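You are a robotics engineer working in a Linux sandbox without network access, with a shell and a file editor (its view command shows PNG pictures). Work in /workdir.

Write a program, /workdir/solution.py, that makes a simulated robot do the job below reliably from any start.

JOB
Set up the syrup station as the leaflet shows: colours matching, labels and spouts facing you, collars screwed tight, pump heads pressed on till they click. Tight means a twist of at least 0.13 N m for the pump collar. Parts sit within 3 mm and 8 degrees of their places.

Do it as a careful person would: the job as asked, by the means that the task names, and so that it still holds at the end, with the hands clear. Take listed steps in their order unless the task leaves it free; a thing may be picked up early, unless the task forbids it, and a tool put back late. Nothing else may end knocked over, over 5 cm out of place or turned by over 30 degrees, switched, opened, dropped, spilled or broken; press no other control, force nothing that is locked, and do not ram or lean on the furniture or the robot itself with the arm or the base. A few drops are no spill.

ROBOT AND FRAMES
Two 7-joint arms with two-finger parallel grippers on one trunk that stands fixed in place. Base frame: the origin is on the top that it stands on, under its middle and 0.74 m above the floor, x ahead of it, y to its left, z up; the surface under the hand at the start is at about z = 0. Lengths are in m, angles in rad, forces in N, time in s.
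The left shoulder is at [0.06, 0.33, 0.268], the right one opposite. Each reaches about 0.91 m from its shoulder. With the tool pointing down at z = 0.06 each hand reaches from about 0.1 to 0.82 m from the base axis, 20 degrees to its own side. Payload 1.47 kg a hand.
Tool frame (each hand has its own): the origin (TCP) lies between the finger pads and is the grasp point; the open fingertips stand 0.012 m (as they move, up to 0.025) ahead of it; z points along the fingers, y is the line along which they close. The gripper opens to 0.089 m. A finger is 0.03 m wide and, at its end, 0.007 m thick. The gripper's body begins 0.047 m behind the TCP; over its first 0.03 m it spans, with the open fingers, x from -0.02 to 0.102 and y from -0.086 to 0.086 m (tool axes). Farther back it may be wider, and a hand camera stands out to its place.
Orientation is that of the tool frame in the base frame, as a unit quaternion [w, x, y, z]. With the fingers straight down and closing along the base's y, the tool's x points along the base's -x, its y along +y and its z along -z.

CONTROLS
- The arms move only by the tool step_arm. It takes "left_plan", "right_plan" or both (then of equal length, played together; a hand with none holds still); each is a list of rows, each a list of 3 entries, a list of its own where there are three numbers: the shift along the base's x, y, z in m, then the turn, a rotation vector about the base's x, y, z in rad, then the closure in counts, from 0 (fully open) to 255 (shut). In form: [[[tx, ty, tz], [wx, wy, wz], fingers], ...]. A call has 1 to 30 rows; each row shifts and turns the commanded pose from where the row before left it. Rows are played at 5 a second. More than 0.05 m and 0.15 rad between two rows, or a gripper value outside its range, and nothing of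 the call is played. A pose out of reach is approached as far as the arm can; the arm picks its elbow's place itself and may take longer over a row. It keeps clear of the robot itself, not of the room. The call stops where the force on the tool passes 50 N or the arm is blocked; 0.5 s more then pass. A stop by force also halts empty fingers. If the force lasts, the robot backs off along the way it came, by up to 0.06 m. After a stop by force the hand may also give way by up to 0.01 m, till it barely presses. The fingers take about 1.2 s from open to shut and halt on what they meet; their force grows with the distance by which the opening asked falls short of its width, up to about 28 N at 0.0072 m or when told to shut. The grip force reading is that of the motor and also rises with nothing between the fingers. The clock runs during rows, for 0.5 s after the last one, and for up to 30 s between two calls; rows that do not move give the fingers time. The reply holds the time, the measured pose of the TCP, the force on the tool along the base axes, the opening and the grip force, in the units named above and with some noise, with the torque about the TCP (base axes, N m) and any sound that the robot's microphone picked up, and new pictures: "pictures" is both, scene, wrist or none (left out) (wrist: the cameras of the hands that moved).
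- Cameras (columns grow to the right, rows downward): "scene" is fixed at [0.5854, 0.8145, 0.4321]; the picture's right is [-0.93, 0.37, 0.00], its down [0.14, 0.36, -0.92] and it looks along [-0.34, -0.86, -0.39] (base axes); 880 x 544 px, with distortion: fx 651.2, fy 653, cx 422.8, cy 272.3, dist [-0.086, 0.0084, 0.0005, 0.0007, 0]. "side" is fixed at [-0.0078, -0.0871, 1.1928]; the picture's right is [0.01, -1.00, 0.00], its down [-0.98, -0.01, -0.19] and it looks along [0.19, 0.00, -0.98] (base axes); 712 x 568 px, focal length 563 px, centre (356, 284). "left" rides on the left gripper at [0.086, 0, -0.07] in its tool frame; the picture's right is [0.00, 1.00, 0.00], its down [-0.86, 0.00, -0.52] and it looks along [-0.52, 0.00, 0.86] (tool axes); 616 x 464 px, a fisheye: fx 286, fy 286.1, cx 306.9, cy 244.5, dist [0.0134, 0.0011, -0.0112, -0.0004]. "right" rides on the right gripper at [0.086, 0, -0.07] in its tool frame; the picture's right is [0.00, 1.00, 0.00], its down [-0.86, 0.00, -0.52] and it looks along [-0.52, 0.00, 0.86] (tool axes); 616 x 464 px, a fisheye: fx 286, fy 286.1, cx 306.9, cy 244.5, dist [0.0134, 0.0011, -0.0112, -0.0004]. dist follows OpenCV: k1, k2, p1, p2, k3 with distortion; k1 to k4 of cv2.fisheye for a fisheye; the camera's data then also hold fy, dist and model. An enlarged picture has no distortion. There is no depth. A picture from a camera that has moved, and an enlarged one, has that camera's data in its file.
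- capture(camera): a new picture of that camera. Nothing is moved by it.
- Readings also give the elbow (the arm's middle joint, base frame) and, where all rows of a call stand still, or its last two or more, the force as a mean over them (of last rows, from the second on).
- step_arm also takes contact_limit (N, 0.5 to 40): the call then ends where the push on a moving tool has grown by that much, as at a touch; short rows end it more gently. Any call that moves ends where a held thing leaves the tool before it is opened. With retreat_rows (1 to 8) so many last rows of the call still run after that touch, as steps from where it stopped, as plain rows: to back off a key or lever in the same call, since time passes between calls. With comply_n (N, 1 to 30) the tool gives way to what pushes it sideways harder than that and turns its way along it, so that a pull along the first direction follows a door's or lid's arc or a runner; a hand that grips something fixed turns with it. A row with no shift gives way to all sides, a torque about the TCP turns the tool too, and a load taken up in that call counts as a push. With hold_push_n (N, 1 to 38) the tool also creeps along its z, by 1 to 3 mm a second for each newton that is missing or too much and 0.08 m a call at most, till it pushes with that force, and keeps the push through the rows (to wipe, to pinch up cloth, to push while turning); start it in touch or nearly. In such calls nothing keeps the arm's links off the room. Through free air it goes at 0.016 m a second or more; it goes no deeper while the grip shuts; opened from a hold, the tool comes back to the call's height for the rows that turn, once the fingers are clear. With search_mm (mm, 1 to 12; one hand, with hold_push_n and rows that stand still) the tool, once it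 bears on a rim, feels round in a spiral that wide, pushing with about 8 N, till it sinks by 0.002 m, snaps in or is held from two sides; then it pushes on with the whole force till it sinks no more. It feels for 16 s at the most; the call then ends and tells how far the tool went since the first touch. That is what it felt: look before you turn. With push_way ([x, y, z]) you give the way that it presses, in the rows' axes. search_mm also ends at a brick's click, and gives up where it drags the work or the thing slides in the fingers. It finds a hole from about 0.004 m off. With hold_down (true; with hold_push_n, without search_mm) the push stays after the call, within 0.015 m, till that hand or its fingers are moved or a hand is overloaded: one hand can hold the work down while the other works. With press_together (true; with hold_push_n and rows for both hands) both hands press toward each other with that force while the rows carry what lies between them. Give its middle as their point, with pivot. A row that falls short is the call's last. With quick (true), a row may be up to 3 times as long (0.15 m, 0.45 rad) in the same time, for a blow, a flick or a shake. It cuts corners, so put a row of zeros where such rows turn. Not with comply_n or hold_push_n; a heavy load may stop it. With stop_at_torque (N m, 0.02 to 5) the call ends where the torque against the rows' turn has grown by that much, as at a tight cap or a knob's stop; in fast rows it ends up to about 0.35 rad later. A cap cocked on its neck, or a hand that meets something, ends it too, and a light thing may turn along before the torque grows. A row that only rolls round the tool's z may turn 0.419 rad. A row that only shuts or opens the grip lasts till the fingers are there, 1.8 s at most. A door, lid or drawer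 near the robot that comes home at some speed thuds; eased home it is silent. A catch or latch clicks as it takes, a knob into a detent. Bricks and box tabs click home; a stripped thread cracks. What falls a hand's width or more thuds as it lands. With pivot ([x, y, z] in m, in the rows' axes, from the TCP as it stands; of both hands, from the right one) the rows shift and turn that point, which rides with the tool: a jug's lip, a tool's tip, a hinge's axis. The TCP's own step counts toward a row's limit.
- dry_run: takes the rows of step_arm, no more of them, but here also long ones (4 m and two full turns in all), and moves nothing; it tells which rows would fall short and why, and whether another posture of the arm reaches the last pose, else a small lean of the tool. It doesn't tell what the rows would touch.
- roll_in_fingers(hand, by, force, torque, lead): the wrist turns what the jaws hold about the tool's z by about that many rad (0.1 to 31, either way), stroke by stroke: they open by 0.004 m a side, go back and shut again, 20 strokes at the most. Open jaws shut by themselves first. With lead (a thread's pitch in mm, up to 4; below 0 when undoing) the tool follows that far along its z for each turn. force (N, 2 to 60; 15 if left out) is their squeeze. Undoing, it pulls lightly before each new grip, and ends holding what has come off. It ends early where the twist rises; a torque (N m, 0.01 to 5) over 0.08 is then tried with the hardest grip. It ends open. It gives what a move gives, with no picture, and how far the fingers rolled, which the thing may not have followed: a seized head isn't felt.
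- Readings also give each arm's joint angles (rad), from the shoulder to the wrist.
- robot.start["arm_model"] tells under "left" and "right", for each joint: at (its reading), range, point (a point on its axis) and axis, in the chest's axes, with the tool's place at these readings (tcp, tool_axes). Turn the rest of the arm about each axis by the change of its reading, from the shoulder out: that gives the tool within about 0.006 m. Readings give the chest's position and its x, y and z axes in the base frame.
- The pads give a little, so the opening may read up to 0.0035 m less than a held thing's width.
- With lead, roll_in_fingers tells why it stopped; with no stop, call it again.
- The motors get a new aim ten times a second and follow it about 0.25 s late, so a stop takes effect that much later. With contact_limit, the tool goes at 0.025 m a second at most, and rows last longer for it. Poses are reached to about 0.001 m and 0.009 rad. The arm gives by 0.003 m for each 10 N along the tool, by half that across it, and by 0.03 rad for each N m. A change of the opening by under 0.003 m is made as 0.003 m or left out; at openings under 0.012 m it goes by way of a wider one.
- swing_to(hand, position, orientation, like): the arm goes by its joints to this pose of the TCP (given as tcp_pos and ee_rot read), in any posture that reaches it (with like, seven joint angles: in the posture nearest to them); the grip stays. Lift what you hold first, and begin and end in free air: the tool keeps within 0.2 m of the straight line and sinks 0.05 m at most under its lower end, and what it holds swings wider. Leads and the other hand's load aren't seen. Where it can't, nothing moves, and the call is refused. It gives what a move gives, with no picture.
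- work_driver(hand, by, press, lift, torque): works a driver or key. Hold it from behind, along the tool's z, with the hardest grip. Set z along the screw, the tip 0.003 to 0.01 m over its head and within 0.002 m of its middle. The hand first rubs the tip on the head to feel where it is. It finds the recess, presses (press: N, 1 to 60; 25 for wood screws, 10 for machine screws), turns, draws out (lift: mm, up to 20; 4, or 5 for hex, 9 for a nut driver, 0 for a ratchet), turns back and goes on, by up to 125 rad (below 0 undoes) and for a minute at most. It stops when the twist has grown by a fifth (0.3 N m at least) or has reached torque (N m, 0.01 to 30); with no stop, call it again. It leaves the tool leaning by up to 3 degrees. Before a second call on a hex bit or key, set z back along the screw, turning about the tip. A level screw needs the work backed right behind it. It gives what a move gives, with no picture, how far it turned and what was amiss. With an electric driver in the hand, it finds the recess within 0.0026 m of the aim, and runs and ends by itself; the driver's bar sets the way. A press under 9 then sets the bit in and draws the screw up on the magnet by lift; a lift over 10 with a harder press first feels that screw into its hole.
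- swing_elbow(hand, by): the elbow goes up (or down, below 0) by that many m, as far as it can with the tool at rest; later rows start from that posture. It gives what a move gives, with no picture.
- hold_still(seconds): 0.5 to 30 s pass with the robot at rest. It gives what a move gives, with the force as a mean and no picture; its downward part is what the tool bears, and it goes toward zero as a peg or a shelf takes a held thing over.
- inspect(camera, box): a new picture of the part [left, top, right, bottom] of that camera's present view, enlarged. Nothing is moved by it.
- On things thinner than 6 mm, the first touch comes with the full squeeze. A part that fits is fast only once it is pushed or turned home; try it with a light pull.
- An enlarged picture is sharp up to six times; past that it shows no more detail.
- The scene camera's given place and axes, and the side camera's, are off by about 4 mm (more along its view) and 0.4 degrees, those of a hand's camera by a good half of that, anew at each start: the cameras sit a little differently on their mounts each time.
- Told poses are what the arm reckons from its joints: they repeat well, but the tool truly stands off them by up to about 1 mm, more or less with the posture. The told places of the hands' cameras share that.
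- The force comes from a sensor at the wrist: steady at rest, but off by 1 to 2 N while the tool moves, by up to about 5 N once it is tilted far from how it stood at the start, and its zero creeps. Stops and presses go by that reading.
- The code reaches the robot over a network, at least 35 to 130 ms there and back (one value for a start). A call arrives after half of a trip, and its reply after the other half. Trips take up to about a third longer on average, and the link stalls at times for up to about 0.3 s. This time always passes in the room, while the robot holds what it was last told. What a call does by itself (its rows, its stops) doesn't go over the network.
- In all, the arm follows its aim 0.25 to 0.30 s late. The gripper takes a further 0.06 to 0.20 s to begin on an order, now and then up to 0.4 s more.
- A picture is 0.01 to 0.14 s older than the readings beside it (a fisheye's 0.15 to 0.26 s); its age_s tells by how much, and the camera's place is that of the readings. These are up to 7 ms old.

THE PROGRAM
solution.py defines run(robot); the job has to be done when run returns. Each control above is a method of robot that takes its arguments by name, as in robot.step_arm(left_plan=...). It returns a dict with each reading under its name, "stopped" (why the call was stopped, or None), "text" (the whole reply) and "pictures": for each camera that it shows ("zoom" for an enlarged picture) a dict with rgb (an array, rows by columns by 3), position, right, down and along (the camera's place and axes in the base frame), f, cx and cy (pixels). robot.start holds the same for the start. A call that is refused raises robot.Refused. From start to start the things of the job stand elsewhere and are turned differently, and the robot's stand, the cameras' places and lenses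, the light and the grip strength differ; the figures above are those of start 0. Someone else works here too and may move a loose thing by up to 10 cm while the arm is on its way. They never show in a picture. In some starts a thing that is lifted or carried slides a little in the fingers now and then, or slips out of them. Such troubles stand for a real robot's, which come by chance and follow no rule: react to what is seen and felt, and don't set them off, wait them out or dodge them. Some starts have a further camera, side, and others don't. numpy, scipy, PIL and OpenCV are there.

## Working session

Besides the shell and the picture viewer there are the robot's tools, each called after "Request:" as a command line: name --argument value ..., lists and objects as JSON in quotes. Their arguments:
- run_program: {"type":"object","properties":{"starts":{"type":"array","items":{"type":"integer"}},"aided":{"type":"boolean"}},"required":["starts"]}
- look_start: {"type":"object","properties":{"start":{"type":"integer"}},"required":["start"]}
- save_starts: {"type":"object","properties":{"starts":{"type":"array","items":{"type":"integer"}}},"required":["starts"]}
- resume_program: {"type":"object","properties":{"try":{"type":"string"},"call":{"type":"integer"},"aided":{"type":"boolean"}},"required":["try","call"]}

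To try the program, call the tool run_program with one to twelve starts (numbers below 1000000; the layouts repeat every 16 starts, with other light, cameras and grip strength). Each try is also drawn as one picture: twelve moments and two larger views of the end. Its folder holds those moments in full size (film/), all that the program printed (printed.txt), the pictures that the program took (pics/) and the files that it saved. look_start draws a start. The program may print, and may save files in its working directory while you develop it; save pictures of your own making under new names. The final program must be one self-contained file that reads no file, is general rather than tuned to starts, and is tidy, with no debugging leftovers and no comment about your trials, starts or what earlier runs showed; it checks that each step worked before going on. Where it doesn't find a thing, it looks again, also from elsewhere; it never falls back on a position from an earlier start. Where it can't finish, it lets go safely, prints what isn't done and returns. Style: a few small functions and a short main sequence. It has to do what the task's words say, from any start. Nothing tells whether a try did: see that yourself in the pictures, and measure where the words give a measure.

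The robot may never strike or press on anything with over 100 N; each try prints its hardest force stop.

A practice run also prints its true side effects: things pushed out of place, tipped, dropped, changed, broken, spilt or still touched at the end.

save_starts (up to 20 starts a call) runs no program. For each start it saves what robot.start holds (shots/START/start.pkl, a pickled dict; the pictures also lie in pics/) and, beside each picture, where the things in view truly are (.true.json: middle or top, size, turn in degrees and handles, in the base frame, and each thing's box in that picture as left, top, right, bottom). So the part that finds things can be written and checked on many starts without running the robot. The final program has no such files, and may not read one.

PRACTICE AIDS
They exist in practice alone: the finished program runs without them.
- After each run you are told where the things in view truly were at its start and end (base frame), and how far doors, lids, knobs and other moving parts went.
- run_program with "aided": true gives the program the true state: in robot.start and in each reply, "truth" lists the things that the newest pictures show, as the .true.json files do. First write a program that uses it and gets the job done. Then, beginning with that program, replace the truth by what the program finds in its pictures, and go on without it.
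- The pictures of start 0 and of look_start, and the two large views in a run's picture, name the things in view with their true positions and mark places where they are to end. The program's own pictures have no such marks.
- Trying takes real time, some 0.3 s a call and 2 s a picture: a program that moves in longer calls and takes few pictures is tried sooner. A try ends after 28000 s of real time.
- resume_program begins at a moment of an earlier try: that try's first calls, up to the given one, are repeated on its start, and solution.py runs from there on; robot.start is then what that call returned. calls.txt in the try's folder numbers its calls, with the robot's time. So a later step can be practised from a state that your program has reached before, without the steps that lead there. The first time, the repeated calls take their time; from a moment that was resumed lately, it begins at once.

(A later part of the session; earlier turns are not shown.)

View /workdir/runs/002_start1/pics/000_scene.png

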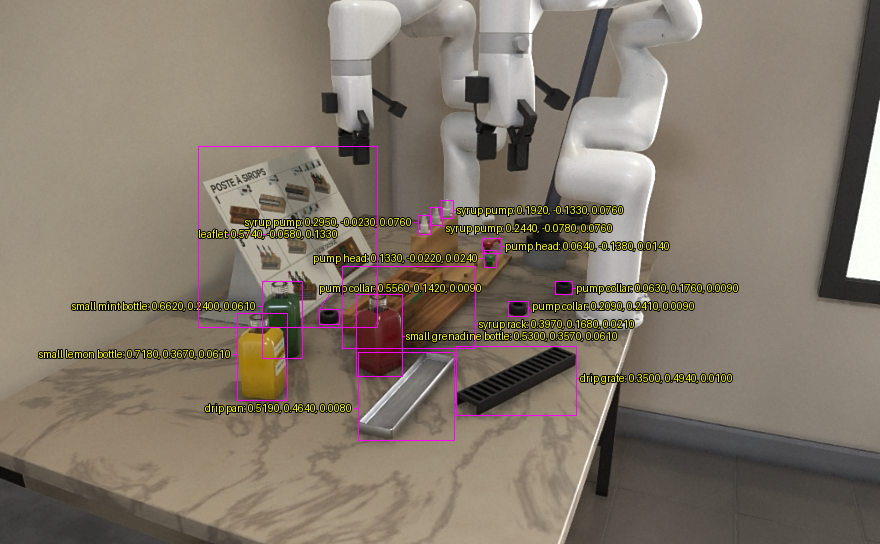

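View /workdir/runs/002_start1/pics/000_side.png

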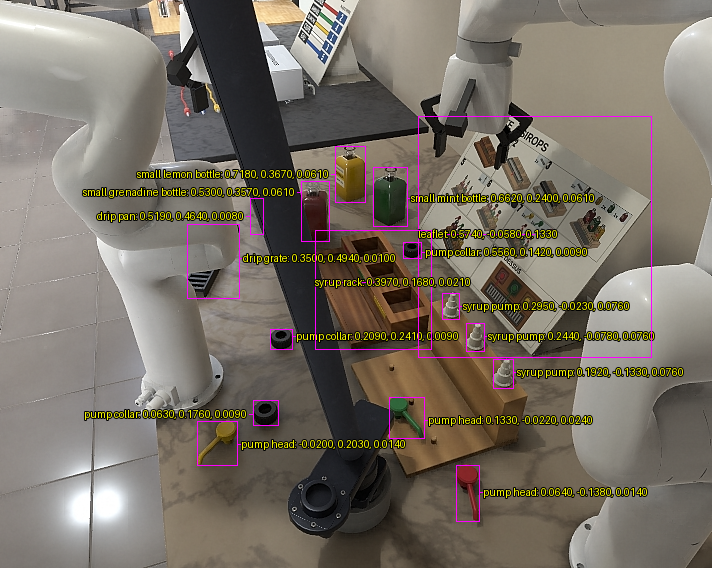

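```bash
cd /workdir; mkdir -p dev; cat > dev/common.py <<'E'
import pickle, json, glob, numpy as np, cv2
def load(s):
    st=pickle.load(open(f'/workdir/shots/{s}/start.pkl','rb'))
    th={}
    for f in glob.glob(f'/workdir/shots/{s}/pics/*.true.json'):
        for t in json.load(open(f))['things']:
            th[(t['name'],tuple(t['centre']))]=t
    return st,list(th.values())
E
cd dev; python3 -c "
from common import *
for s in range(16):
    st,th=load(s)
    print('==',s,'L',st['left_tcp_pos'],'R',st['right_tcp_pos'],{c:(np.round(p['position'],2).tolist(),p['rgb'].shape[:2],p['f']) for c,p in st['pictures'].items() if c in('scene','side')})
    for t in sorted(th,key=lambda t:t['name']): print('  ',t['name'],t['centre'],t['size'],t['yaw'],t['tilt'],{k:v for k,v in t.items() if k not in ('name','centre','size','yaw','tilt','box','foot_top_z')})
"
```

```text
== 0 L [0.3872, 0.0602, 0.3244] R [0.2931, -0.6558, 0.2925] {'scene': ([0.59, 0.81, 0.43], (544, 880), 651.2), 'side': ([-0.01, -0.09, 1.19], (568, 712), 562.8)}
   drip grate [0.319, 0.293, 0.01] [0.232, 0.044, 0.02] -101.0 0 {}
   drip pan [0.102, 0.213, 0.008] [0.24, 0.052, 0.016] -178.0 0 {}
   leaflet [0.586, -0.1, 0.133] [0.42, 0.193, 0.265] -91.0 0 {}
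   pump collar [0.18, -0.16, 0.009] [0.036, 0.036, 0.017] -141.0 0 {}
   pump collar [0.126, 0.101, 0.009] [0.036, 0.036, 0.017] 134.0 0 {}
   pump collar [0.083, -0.065, 0.009] [0.036, 0.036, 0.017] -30.0 0 {}
   pump head [0.205, -0.531, 0.014] [0.028, 0.073, 0.027] -93.0 0 {}
   pump head [0.092, -0.161, 0.014] [0.028, 0.073, 0.027] 129.0 0 {}
   pump head [0.406, -0.298, 0.014] [0.028, 0.073, 0.027] -115.0 0 {}
   small grenadine bottle [0.553, 0.224, 0.061] [0.056, 0.056, 0.122] 163.0 0 {}
   small lemon bottle [0.456, 0.392, 0.061] [0.056, 0.056, 0.122] -92.0 0 {}
   small mint bottle [0.423, 0.206, 0.061] [0.056, 0.056, 0.122] 90.0 0 {}
   syrup pump [0.323, -0.265, 0.076] [0.027, 0.027, 0.127] -90.0 0 {}
   syrup pump [0.323, -0.34, 0.076] [0.027, 0.027, 0.127] -90.0 0 {}
   syrup pump [0.323, -0.415, 0.076] [0.027, 0.027, 0.127] -90.0 0 {}
   syrup rack [0.312, -0.05, 0.021] [0.28, 0.156, 0.042] -90.0 0 {}
== 1 L [0.347, 0.406, 0.336] R [0.462, 0.0224, 0.2878] {'scene': ([0.85, 1.32, 0.52], (544, 880), 698.1), 'side': ([-0.38, -0.2, 0.69], (568, 712), 577.2)}
   drip grate [0.35, 0.494, 0.01] [0.232, 0.044, 0.02] -160.0 0 {}
   drip pan [0.519, 0.464, 0.008] [0.24, 0.052, 0.016] -135.0 0 {}
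   leaflet [0.574, -0.058, 0.133] [0.42, 0.193, 0.265] -132.0 0 {}
   pump collar [0.209, 0.241, 0.009] [0.036, 0.036, 0.017] -12.0 0 {}
   pump collar [0.556, 0.142, 0.009] [0.036, 0.036, 0.017] -148.0 0 {}
   pump collar [0.063, 0.176, 0.009] [0.036, 0.036, 0.017] 99.0 0 {}
   pump head [0.064, -0.138, 0.014] [0.028, 0.073, 0.027] -60.0 0 {}
   pump head [0.133, -0.022, 0.024] [0.028, 0.073, 0.027] -31.0 0 {}
   pump head [-0.02, 0.203, 0.014] [0.028, 0.073, 0.027] -96.0 0 {}
   small grenadine bottle [0.53, 0.357, 0.061] [0.056, 0.056, 0.122] 24.0 0 {}
   small lemon bottle [0.718, 0.367, 0.061] [0.056, 0.056, 0.122] -122.0 0 {}
   small mint bottle [0.662, 0.24, 0.061] [0.056, 0.056, 0.122] 69.0 0 {}
   syrup pump [0.295, -0.023, 0.076] [0.027, 0.027, 0.127] -133.0 0 {}
   syrup pump [0.244, -0.078, 0.076] [0.027, 0.027, 0.127] -133.0 0 {}
   syrup pump [0.192, -0.133, 0.076] [0.027, 0.027, 0.127] -133.0 0 {}
   syrup rack [0.397, 0.168, 0.021] [0.28, 0.156, 0.042] -135.0 0 {}
== 2 L [0.4622, -0.0138, 0.3446] R [0.0685, -0.7302, 0.3544] {'scene': ([0.43, 0.76, 0.36], (544, 880), 686.9), 'side': ([0.03, -0.2, 1.18], (568, 712), 593.9)}
   drip grate [0.186, 0.043, 0.01] [0.232, 0.044, 0.02] -101.0 0 {}
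   drip pan [0.226, 0.255, 0.008] [0.24, 0.052, 0.016] -177.0 0 {}
   leaflet [0.593, -0.209, 0.133] [0.42, 0.193, 0.265] -92.0 0 {}
   pump collar [0.142, -0.282, 0.009] [0.036, 0.036, 0.017] -95.0 0 {}
   pump collar [0.436, -0.443, 0.009] [0.036, 0.036, 0.017] -11.0 0 {}
   pump collar [0.19, -0.13, 0.009] [0.036, 0.036, 0.017] 55.0 0 {}
   pump head [0.301, -0.614, 0.014] [0.028, 0.073, 0.027] 9.0 0 {}
   pump head [0.089, -0.493, 0.024] [0.028, 0.073, 0.027] 8.0 0 {}
   pump head [0.332, -0.463, 0.014] [0.028, 0.073, 0.027] -170.0 0 {}
   pump stand [0.161, -0.537, 0.05] [0.22, 0.175, 0.1] -87.0 0 {}
   small grenadine bottle [0.355, 0.112, 0.061] [0.056, 0.056, 0.122] -78.0 0 {}
   small lemon bottle [0.482, 0.066, 0.061] [0.056, 0.056, 0.122] -15.0 0 {}
   small mint bottle [0.052, -0.183, 0.061] [0.056, 0.056, 0.122] 174.0 0 {}
   syrup pump [0.223, -0.459, 0.076] [0.027, 0.027, 0.127] -87.0 0 {}
   syrup pump [0.226, -0.534, 0.076] [0.027, 0.027, 0.127] -87.0 0 {}
   syrup pump [0.23, -0.609, 0.076] [0.027, 0.027, 0.127] -87.0 0 {}
== 3 L [0.3971, 0.2377, 0.2979] R [0.3641, -0.1432, 0.3111] {'scene': ([0.64, 1.17, 0.66], (544, 880), 698.1), 'side': ([-0.39, 0.86, 1.52], (568, 712), 780.3)}
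   drip grate [0.3, 0.341, 0.01] [0.232, 0.044, 0.02] -100.0 0 {}
   drip pan [0.193, 0.282, 0.008] [0.24, 0.052, 0.016] -91.0 0 {}
   pump collar [0.138, 0.016, 0.009] [0.036, 0.036, 0.017] 52.0 0 {}
   pump collar [0.432, -0.187, 0.009] [0.036, 0.036, 0.017] 36.0 0 {}
   pump collar [0.172, 0.095, 0.009] [0.036, 0.036, 0.017] 30.0 0 {}
   pump head [0.362, -0.461, 0.014] [0.028, 0.073, 0.027] -58.0 0 {}
   pump head [0.244, -0.262, 0.024] [0.028, 0.073, 0.027] -78.0 0 {}
   pump head [0.464, 0.078, 0.014] [0.028, 0.073, 0.027] 148.0 0 {}
   pump stand [0.288, -0.286, 0.05] [0.22, 0.175, 0.1] -92.0 0 {}
   small grenadine bottle [0.416, 0.273, 0.061] [0.056, 0.056, 0.122] 19.0 0 {}
   small lemon bottle [0.548, 0.407, 0.061] [0.056, 0.056, 0.122] 117.0 0 {}
   small mint bottle [0.039, 0.106, 0.061] [0.056, 0.056, 0.122] -15.0 0 {}
   syrup pump [0.356, -0.214, 0.076] [0.027, 0.027, 0.127] -92.0 0 {}
   syrup pump [0.353, -0.289, 0.076] [0.027, 0.027, 0.127] -92.0 0 {}
   syrup pump [0.35, -0.364, 0.076] [0.027, 0.027, 0.127] -92.0 0 {}
   syrup rack [0.312, 0.0, 0.021] [0.28, 0.156, 0.042] -90.0 0 {}
== 4 L [0.3863, 0.0649, 0.3474] R [0.4837, -0.376, 0.3011] {'scene': ([0.48, -0.83, 0.56], (544, 880), 578.9), 'side': ([-0.21, -0.77, 0.65], (568, 712), 533.2)}
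   drip grate [0.352, 0.275, 0.01] [0.232, 0.044, 0.02] 57.0 0 {}
   drip pan [0.164, 0.232, 0.008] [0.24, 0.052, 0.016] 94.0 0 {}
   pump collar [0.432, -0.054, 0.009] [0.036, 0.036, 0.017] -127.0 0 {}
   pump collar [0.192, -0.179, 0.009] [0.036, 0.036, 0.017] 16.0 0 {}
   pump collar [0.11, -0.113, 0.009] [0.036, 0.036, 0.017] 132.0 0 {}
   pump head [0.489, -0.179, 0.014] [0.028, 0.073, 0.027] 169.0 0 {}
   pump head [0.44, -0.355, 0.014] [0.028, 0.073, 0.027] 2.0 0 {}
   pump head [0.22, -0.236, 0.014] [0.028, 0.073, 0.027] -109.0 180 {}
   pump stand [0.255, -0.391, 0.05] [0.22, 0.175, 0.1] -95.0 0 {}
   small grenadine bottle [0.226, 0.442, 0.061] [0.056, 0.056, 0.122] -153.0 0 {}
   small lemon bottle [0.043, 0.178, 0.061] [0.056, 0.056, 0.122] -106.0 0 {}
   small mint bottle [0.442, 0.1, 0.061] [0.056, 0.056, 0.122] -4.0 0 {}
   syrup pump [0.327, -0.322, 0.076] [0.027, 0.027, 0.127] -95.0 0 {}
   syrup pump [0.32, -0.397, 0.076] [0.027, 0.027, 0.127] -95.0 0 {}
   syrup pump [0.313, -0.471, 0.076] [0.027, 0.027, 0.127] -95.0 0 {}
   syrup rack [0.312, -0.05, 0.021] [0.28, 0.156, 0.042] -90.0 0 {}
== 5 L [0.4287, 0.4483, 0.2522] R [0.4598, 0.0527, 0.259] {'scene': ([0.86, 1.12, 0.39], (544, 880), 682.3), 'side': ([-0.29, -0.27, 0.77], (568, 712), 607.7)}
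   drip grate [0.752, 0.375, 0.01] [0.232, 0.044, 0.02] -137.0 0 {}
   drip pan [0.426, 0.574, 0.008] [0.24, 0.052, 0.016] 42.0 0 {}
   leaflet [0.572, -0.066, 0.133] [0.42, 0.193, 0.265] -142.0 0 {}
   pump collar [0.605, 0.232, 0.009] [0.036, 0.036, 0.017] -45.0 0 {}
   pump collar [0.235, 0.362, 0.009] [0.036, 0.036, 0.017] -71.0 0 {}
   pump collar [0.1, 0.226, 0.009] [0.036, 0.036, 0.017] 17.0 0 {}
   pump head [0.204, -0.05, 0.024] [0.028, 0.073, 0.027] -133.0 0 {}
   pump head [-0.048, 0.113, 0.014] [0.028, 0.073, 0.027] -86.0 0 {}
   pump head [0.564, 0.146, 0.014] [0.028, 0.073, 0.027] -52.0 0 {}
   small grenadine bottle [0.538, 0.347, 0.061] [0.056, 0.056, 0.122] -157.0 0 {}
   small lemon bottle [0.556, 0.47, 0.061] [0.056, 0.056, 0.122] 97.0 0 {}
   small mint bottle [0.342, 0.312, 0.061] [0.056, 0.056, 0.122] -37.0 0 {}
   syrup pump [0.269, -0.108, 0.076] [0.027, 0.027, 0.127] -150.0 0 {}
   syrup pump [0.204, -0.146, 0.076] [0.027, 0.027, 0.127] -150.0 0 {}
   syrup pump [0.139, -0.183, 0.076] [0.027, 0.027, 0.127] -150.0 0 {}
   syrup rack [0.397, 0.168, 0.021] [0.28, 0.156, 0.042] -135.0 0 {}
== 6 L [0.0675, 0.7304, 0.3168] R [0.4622, 0.0227, 0.2934] {'scene': ([-0.1, 0.03, 0.79], (544, 880), 478.1), 'side': ([0.52, 1.42, 0.88], (568, 712), 780.3)}
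   drip grate [0.281, 0.561, 0.01] [0.232, 0.044, 0.02] -87.0 0 {}
   drip pan [0.099, 0.547, 0.008] [0.24, 0.052, 0.016] -163.0 0 {}
   leaflet [0.585, 0.138, 0.133] [0.42, 0.193, 0.265] -79.0 0 {}
   pump collar [0.152, 0.201, 0.009] [0.036, 0.036, 0.017] -126.0 0 {}
   pump collar [0.17, 0.377, 0.009] [0.036, 0.036, 0.017] -66.0 0 {}
   pump collar [0.386, -0.026, 0.009] [0.036, 0.036, 0.017] -120.0 0 {}
   pump head [0.185, -0.213, 0.014] [0.028, 0.073, 0.027] -72.0 0 {}
   pump head [0.063, 0.091, 0.014] [0.028, 0.073, 0.027] -177.0 0 {}
   pump head [0.143, 0.097, 0.014] [0.028, 0.073, 0.027] 138.0 0 {}
   pump stand [0.258, -0.051, 0.05] [0.22, 0.175, 0.1] -90.0 0 {}
   small grenadine bottle [0.41, 0.466, 0.061] [0.056, 0.056, 0.122] 68.0 0 {}
   small lemon bottle [0.399, 0.681, 0.061] [0.056, 0.056, 0.122] -85.0 0 {}
   small mint bottle [0.298, 0.764, 0.061] [0.056, 0.056, 0.122] 75.0 0 {}
   syrup pump [0.323, 0.024, 0.076] [0.027, 0.027, 0.127] -90.0 0 {}
   syrup pump [0.324, -0.051, 0.076] [0.027, 0.027, 0.127] -90.0 0 {}
   syrup pump [0.324, -0.126, 0.076] [0.027, 0.027, 0.127] -90.0 0 {}
== 7 L [0.4618, 0.0306, 0.3072] R [0.4863, -0.3591, 0.2726] {'scene': ([0.31, 0.92, 0.38], (544, 880), 661.1), 'side': ([0.03, -0.02, 1.16], (568, 712), 557.9)}
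   drip grate [0.322, 0.253, 0.01] [0.232, 0.044, 0.02] -87.0 0 {}
   drip pan [0.198, 0.293, 0.008] [0.24, 0.052, 0.016] -73.0 0 {}
   leaflet [0.627, 0.008, 0.133] [0.42, 0.193, 0.265] -91.0 0 {}
   pump collar [0.155, 0.007, 0.009] [0.036, 0.036, 0.017] 105.0 0 {}
   pump collar [0.211, 0.132, 0.009] [0.036, 0.036, 0.017] 84.0 0 {}
   pump collar [0.153, -0.14, 0.009] [0.036, 0.036, 0.017] -165.0 0 {}
   pump head [0.229, -0.361, 0.024] [0.028, 0.073, 0.027] -82.0 0 {}
   pump head [0.19, -0.477, 0.024] [0.028, 0.073, 0.027] 7.0 0 {}
   pump head [0.475, -0.324, 0.014] [0.028, 0.073, 0.027] 61.0 0 {}
   pump stand [0.254, -0.383, 0.05] [0.22, 0.175, 0.1] -76.0 0 {}
   small grenadine bottle [0.453, 0.224, 0.061] [0.056, 0.056, 0.122] 90.0 0 {}
   small lemon bottle [0.08, 0.204, 0.061] [0.056, 0.056, 0.122] 100.0 0 {}
   small mint bottle [0.451, 0.406, 0.061] [0.056, 0.056, 0.122] -98.0 0 {}
   syrup pump [0.299, -0.294, 0.076] [0.027, 0.027, 0.127] -76.0 0 {}
   syrup pump [0.317, -0.367, 0.076] [0.027, 0.027, 0.127] -76.0 0 {}
   syrup pump [0.336, -0.44, 0.076] [0.027, 0.027, 0.127] -76.0 0 {}
== 8 L [0.1866, 0.71, 0.2809] R [0.4627, 0.0177, 0.2808] {'scene': ([0.53, 1.04, 0.53], (544, 880), 592.6), 'side': ([-0.23, -0.23, 0.94], (568, 712), 581.6)}
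   drip grate [0.274, 0.477, 0.01] [0.232, 0.044, 0.02] -17.0 0 {}
   drip pan [0.024, 0.545, 0.008] [0.24, 0.052, 0.016] 113.0 0 {}
   leaflet [0.512, 0.293, 0.133] [0.42, 0.193, 0.265] -92.0 0 {}
   pump collar [0.081, 0.237, 0.009] [0.036, 0.036, 0.017] -141.0 0 {}
   pump collar [-0.054, 0.077, 0.009] [0.036, 0.036, 0.017] 34.0 0 {}
   pump collar [0.28, 0.067, 0.009] [0.036, 0.036, 0.017] -177.0 0 {}
   pump head [0.34, 0.053, 0.014] [0.028, 0.073, 0.027] -7.0 0 {}
   pump head [0.047, -0.183, 0.014] [0.028, 0.073, 0.027] 50.0 0 {}
   pump head [-0.005, 0.17, 0.014] [0.028, 0.073, 0.027] -22.0 0 {}
   pump stand [0.158, -0.04, 0.05] [0.22, 0.175, 0.1] -90.0 0 {}
   small grenadine bottle [0.277, 0.604, 0.061] [0.056, 0.056, 0.122] -174.0 0 {}
   small lemon bottle [0.373, 0.658, 0.061] [0.056, 0.056, 0.122] 136.0 0 {}
   small mint bottle [0.348, 0.241, 0.061] [0.056, 0.056, 0.122] 29.0 0 {}
   syrup pump [0.223, 0.035, 0.076] [0.027, 0.027, 0.127] -90.0 0 {}
   syrup pump [0.223, -0.04, 0.076] [0.027, 0.027, 0.127] -90.0 0 {}
   syrup pump [0.223, -0.115, 0.076] [0.027, 0.027, 0.127] -90.0 0 {}
== 9 L [0.3889, 0.4014, 0.28] R [0.5263, 0.0099, 0.2818] {'scene': ([0.49, -0.52, 0.55], (544, 880), 571.8), 'side': ([-0.17, -0.33, 0.79], (568, 712), 575.2)}
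   drip grate [0.424, 0.584, 0.01] [0.232, 0.044, 0.02] 66.0 0 {}
   drip pan [0.087, 0.517, 0.008] [0.24, 0.052, 0.016] -52.0 0 {}
   leaflet [0.625, 0.259, 0.133] [0.42, 0.193, 0.265] -92.0 0 {}
   pump collar [0.082, 0.157, 0.009] [0.036, 0.036, 0.017] -92.0 0 {}
   pump collar [0.155, 0.084, 0.009] [0.036, 0.036, 0.017] 30.0 0 {}
   pump collar [0.081, 0.084, 0.009] [0.036, 0.036, 0.017] -178.0 0 {}
   pump head [0.236, 0.005, 0.024] [0.028, 0.073, 0.027] -6.0 0 {}
   pump head [0.395, -0.064, 0.014] [0.028, 0.073, 0.027] -129.0 0 {}
   pump head [0.172, 0.253, 0.014] [0.028, 0.073, 0.027] -11.0 0 {}
   small grenadine bottle [0.274, 0.453, 0.061] [0.056, 0.056, 0.122] 0.0 0 {}
   small lemon bottle [0.28, 0.694, 0.061] [0.056, 0.056, 0.122] 43.0 0 {}
   small mint bottle [0.449, 0.354, 0.061] [0.056, 0.056, 0.122] 72.0 0 {}
   syrup pump [0.318, 0.0, 0.076] [0.027, 0.027, 0.127] -90.0 0 {}
   syrup pump [0.318, -0.075, 0.076] [0.027, 0.027, 0.127] -90.0 0 {}
   syrup pump [0.317, -0.15, 0.076] [0.027, 0.027, 0.127] -90.0 0 {}
   syrup rack [0.312, 0.25, 0.021] [0.28, 0.156, 0.042] -90.0 0 {}
== 10 L [0.3492, 0.5151, 0.3313] R [0.4627, 0.0021, 0.3108] {'scene': ([0.64, -0.63, 0.42], (544, 880), 682.2), 'side': ([0.03, -0.04, 1.11], (568, 712), 547.5)}
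   drip grate [0.211, 0.444, 0.01] [0.232, 0.044, 0.02] -80.0 0 {}
   drip pan [0.081, 0.518, 0.008] [0.24, 0.052, 0.016] -96.0 0 {}
   leaflet [0.62, 0.161, 0.133] [0.42, 0.193, 0.265] -91.0 0 {}
   pump collar [0.16, 0.222, 0.009] [0.036, 0.036, 0.017] -96.0 0 {}
   pump collar [0.096, 0.225, 0.009] [0.036, 0.036, 0.017] 68.0 0 {}
   pump collar [0.129, 0.123, 0.009] [0.036, 0.036, 0.017] 71.0 0 {}
   pump head [0.144, 0.052, 0.014] [0.028, 0.073, 0.027] 92.0 0 {}
   pump head [0.148, -0.24, 0.024] [0.028, 0.073, 0.027] -18.0 0 {}
   pump head [0.435, -0.088, 0.014] [0.028, 0.073, 0.027] -138.0 0 {}
   small grenadine bottle [0.343, 0.369, 0.061] [0.056, 0.056, 0.122] -71.0 0 {}
   small lemon bottle [0.465, 0.296, 0.061] [0.056, 0.056, 0.122] -75.0 0 {}
   small mint bottle [0.444, 0.494, 0.061] [0.056, 0.056, 0.122] -5.0 0 {}
   syrup pump [0.276, -0.075, 0.076] [0.027, 0.027, 0.127] -82.0 0 {}
   syrup pump [0.286, -0.149, 0.076] [0.027, 0.027, 0.127] -82.0 0 {}
   syrup pump [0.297, -0.223, 0.076] [0.027, 0.027, 0.127] -82.0 0 {}
   syrup rack [0.312, 0.15, 0.021] [0.28, 0.156, 0.042] -90.0 0 {}
== 11 L [0.3876, -0.0552, 0.3108] R [0.0686, -0.7309, 0.3442] {'scene': ([0.24, 0.71, 0.39], (544, 880), 668.8), 'side': ([-0.34, -0.97, 0.69], (568, 712), 591.9)}
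   drip grate [0.258, 0.066, 0.01] [0.232, 0.044, 0.02] -96.0 0 {}
   drip pan [0.094, 0.032, 0.008] [0.24, 0.052, 0.016] -90.0 0 {}
   leaflet [0.502, -0.269, 0.133] [0.42, 0.193, 0.265] -90.0 0 {}
   pump collar [-0.08, -0.054, 0.009] [0.036, 0.036, 0.017] 160.0 0 {}
   pump collar [0.338, -0.46, 0.009] [0.036, 0.036, 0.017] -7.0 0 {}
   pump collar [0.389, -0.573, 0.009] [0.036, 0.036, 0.017] -87.0 0 {}
   pump head [0.349, -0.693, 0.014] [0.028, 0.073, 0.027] 81.0 0 {}
   pump head [0.091, -0.466, 0.024] [0.028, 0.073, 0.027] -7.0 0 {}
   pump head [0.346, -0.332, 0.014] [0.028, 0.073, 0.027] 132.0 0 {}
   pump stand [0.111, -0.537, 0.05] [0.22, 0.175, 0.1] -101.0 0 {}
   small grenadine bottle [0.017, -0.184, 0.061] [0.056, 0.056, 0.122] -122.0 0 {}
   small lemon bottle [0.389, 0.182, 0.061] [0.056, 0.056, 0.122] -53.0 0 {}
   small mint bottle [0.35, -0.03, 0.061] [0.056, 0.056, 0.122] -64.0 0 {}
   syrup pump [0.189, -0.476, 0.076] [0.027, 0.027, 0.127] -101.0 0 {}
   syrup pump [0.175, -0.549, 0.076] [0.027, 0.027, 0.127] -101.0 0 {}
   syrup pump [0.16, -0.623, 0.076] [0.027, 0.027, 0.127] -101.0 0 {}
== 12 L [0.0683, 0.7307, 0.3147] R [0.4597, 0.0539, 0.2717] {'scene': ([0.51, 1.47, 0.61], (544, 880), 698.1), 'side': ([-0.32, 0.2, 1.45], (568, 712), 780.3)}
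   drip grate [0.312, 0.587, 0.01] [0.232, 0.044, 0.02] -78.0 0 {}
   drip pan [0.08, 0.51, 0.008] [0.24, 0.052, 0.016] -27.0 0 {}
   leaflet [0.564, 0.15, 0.133] [0.42, 0.193, 0.265] -85.0 0 {}
   pump collar [0.179, 0.377, 0.009] [0.036, 0.036, 0.017] 151.0 0 {}
   pump collar [0.117, 0.07, 0.009] [0.036, 0.036, 0.017] 179.0 0 {}
   pump collar [0.383, 0.066, 0.009] [0.036, 0.036, 0.017] -92.0 0 {}
   pump head [0.245, -0.248, 0.014] [0.028, 0.073, 0.027] 106.0 0 {}
   pump head [0.245, -0.002, 0.024] [0.028, 0.073, 0.027] 97.0 0 {}
   pump head [0.143, 0.221, 0.014] [0.028, 0.073, 0.027] 144.0 0 {}
   pump stand [0.256, -0.048, 0.05] [0.22, 0.175, 0.1] -90.0 0 {}
   small grenadine bottle [0.416, 0.608, 0.061] [0.056, 0.056, 0.122] -111.0 0 {}
   small lemon bottle [0.457, 0.454, 0.061] [0.056, 0.056, 0.122] 127.0 0 {}
   small mint bottle [0.195, 0.717, 0.061] [0.056, 0.056, 0.122] -104.0 0 {}
   syrup pump [0.321, 0.027, 0.076] [0.027, 0.027, 0.127] -90.0 0 {}
   syrup pump [0.321, -0.048, 0.076] [0.027, 0.027, 0.127] -90.0 0 {}
   syrup pump [0.321, -0.123, 0.076] [0.027, 0.027, 0.127] -90.0 0 {}
== 13 L [0.379, 0.4004, 0.352] R [0.3888, 0.0514, 0.3055] {'scene': ([0.63, 1.02, 0.53], (544, 880), 603.2), 'side': ([0.01, 1.02, 0.65], (568, 712), 552.9)}
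   drip grate [0.277, 0.57, 0.01] [0.232, 0.044, 0.02] -90.0 0 {}
   drip pan [0.2, 0.566, 0.008] [0.24, 0.052, 0.016] -88.0 0 {}
   pump collar [0.093, 0.418, 0.009] [0.036, 0.036, 0.017] -151.0 0 {}
   pump collar [0.183, 0.167, 0.009] [0.036, 0.036, 0.017] 18.0 0 {}
   pump collar [0.076, 0.069, 0.009] [0.036, 0.036, 0.017] -23.0 0 {}
   pump head [0.292, -0.245, 0.014] [0.028, 0.073, 0.027] -91.0 0 {}
   pump head [0.082, 0.244, 0.014] [0.028, 0.073, 0.027] -103.0 0 {}
   pump head [0.039, 0.139, 0.014] [0.028, 0.073, 0.027] -89.0 0 {}
   pump stand [0.26, -0.034, 0.05] [0.22, 0.175, 0.1] -98.0 0 {}
   small grenadine bottle [0.353, 0.476, 0.061] [0.056, 0.056, 0.122] -86.0 0 {}
   small lemon bottle [0.479, 0.605, 0.061] [0.056, 0.056, 0.122] 24.0 0 {}
   small mint bottle [0.446, 0.394, 0.061] [0.056, 0.056, 0.122] 180.0 0 {}
   syrup pump [0.335, 0.031, 0.076] [0.027, 0.027, 0.127] -98.0 0 {}
   syrup pump [0.325, -0.043, 0.076] [0.027, 0.027, 0.127] -98.0 0 {}
   syrup pump [0.314, -0.118, 0.076] [0.027, 0.027, 0.127] -98.0 0 {}
   syrup rack [0.312, 0.25, 0.021] [0.28, 0.156, 0.042] -90.0 0 {}
== 14 L [0.3531, 0.4461, 0.3223] R [0.4627, 0.0069, 0.2678] {'scene': ([0.66, -0.5, 0.5], (544, 880), 672.2), 'side': ([-0.09, -0.31, 0.89], (568, 712), 599.5)}
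   drip grate [0.26, 0.564, 0.01] [0.232, 0.044, 0.02] -88.0 0 {}
   drip pan [0.068, 0.554, 0.008] [0.24, 0.052, 0.016] -113.0 0 {}
   leaflet [0.611, 0.146, 0.133] [0.42, 0.193, 0.265] -90.0 0 {}
   pump collar [0.463, 0.233, 0.009] [0.036, 0.036, 0.017] 97.0 0 {}
   pump collar [0.108, 0.216, 0.009] [0.036, 0.036, 0.017] 105.0 0 {}
   pump collar [0.114, 0.108, 0.009] [0.036, 0.036, 0.017] -128.0 0 {}
   pump head [0.198, -0.041, 0.024] [0.028, 0.073, 0.027] 142.0 0 {}
   pump head [0.082, -0.072, 0.014] [0.028, 0.073, 0.027] 36.0 0 {}
   pump head [0.442, 0.108, 0.014] [0.028, 0.073, 0.027] 27.0 0 {}
   pump stand [0.258, -0.04, 0.05] [0.22, 0.175, 0.1] -90.0 0 {}
   small grenadine bottle [0.393, 0.516, 0.061] [0.056, 0.056, 0.122] 130.0 0 {}
   small lemon bottle [0.527, 0.63, 0.061] [0.056, 0.056, 0.122] 99.0 0 {}
   small mint bottle [0.455, 0.407, 0.061] [0.056, 0.056, 0.122] 165.0 0 {}
   syrup pump [0.323, 0.035, 0.076] [0.027, 0.027, 0.127] -90.0 0 {}
   syrup pump [0.323, -0.04, 0.076] [0.027, 0.027, 0.127] -90.0 0 {}
   syrup pump [0.323, -0.115, 0.076] [0.027, 0.027, 0.127] -90.0 0 {}
== 15 L [0.4219, 0.3951, 0.2787] R [0.521, -0.0194, 0.322] {'scene': ([0.36, 1.39, 0.53], (544, 880), 698.1), 'side': ([-0.08, -0.02, 1.1], (568, 712), 620.2)}
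   drip grate [0.278, 0.477, 0.01] [0.232, 0.044, 0.02] -86.0 0 {}
   drip pan [0.198, 0.482, 0.008] [0.24, 0.052, 0.016] -90.0 0 {}
   leaflet [0.634, 0.208, 0.133] [0.42, 0.193, 0.265] -89.0 0 {}
   pump collar [0.169, 0.135, 0.009] [0.036, 0.036, 0.017] 157.0 0 {}
   pump collar [0.089, 0.45, 0.009] [0.036, 0.036, 0.017] -93.0 0 {}
   pump collar [0.46, -0.093, 0.009] [0.036, 0.036, 0.017] -137.0 0 {}
   pump head [0.32, -0.345, 0.014] [0.028, 0.073, 0.027] -24.0 0 {}
   pump head [0.104, -0.185, 0.014] [0.028, 0.073, 0.027] 51.0 0 {}
   pump head [0.226, -0.218, 0.024] [0.028, 0.073, 0.027] -87.0 0 {}
   small grenadine bottle [0.471, 0.295, 0.061] [0.056, 0.056, 0.122] -8.0 0 {}
   small lemon bottle [0.379, 0.444, 0.061] [0.056, 0.056, 0.122] -158.0 0 {}
   small mint bottle [0.093, 0.189, 0.061] [0.056, 0.056, 0.122] -69.0 0 {}
   syrup pump [0.323, -0.065, 0.076] [0.027, 0.027, 0.127] -90.0 0 {}
   syrup pump [0.323, -0.14, 0.076] [0.027, 0.027, 0.127] -90.0 0 {}
   syrup pump [0.323, -0.215, 0.076] [0.027, 0.027, 0.127] -90.0 0 {}
   syrup rack [0.312, 0.15, 0.021] [0.28, 0.156, 0.042] -90.0 0 {}
```

```bash
cd /workdir/dev; python3 -c "
from common import *
for k in range(4):
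    rows=[]
    for s in range(4*k,4*k+4):
        st,th=load(s)
        ims=[]
        for c in ('scene','side','left','right'):
            im=st['pictures'][c]['rgb'] if c in st['pictures'] else np.zeros((100,100,3),np.uint8)
            ims.append(cv2.resize(im,(500,370),interpolation=cv2.INTER_AREA))
        rows.append(np.hstack(ims))
    cv2.imwrite(f'm{k}.png',np.vstack(rows)[:,:,::-1])
"
```

```text
(no output)
```

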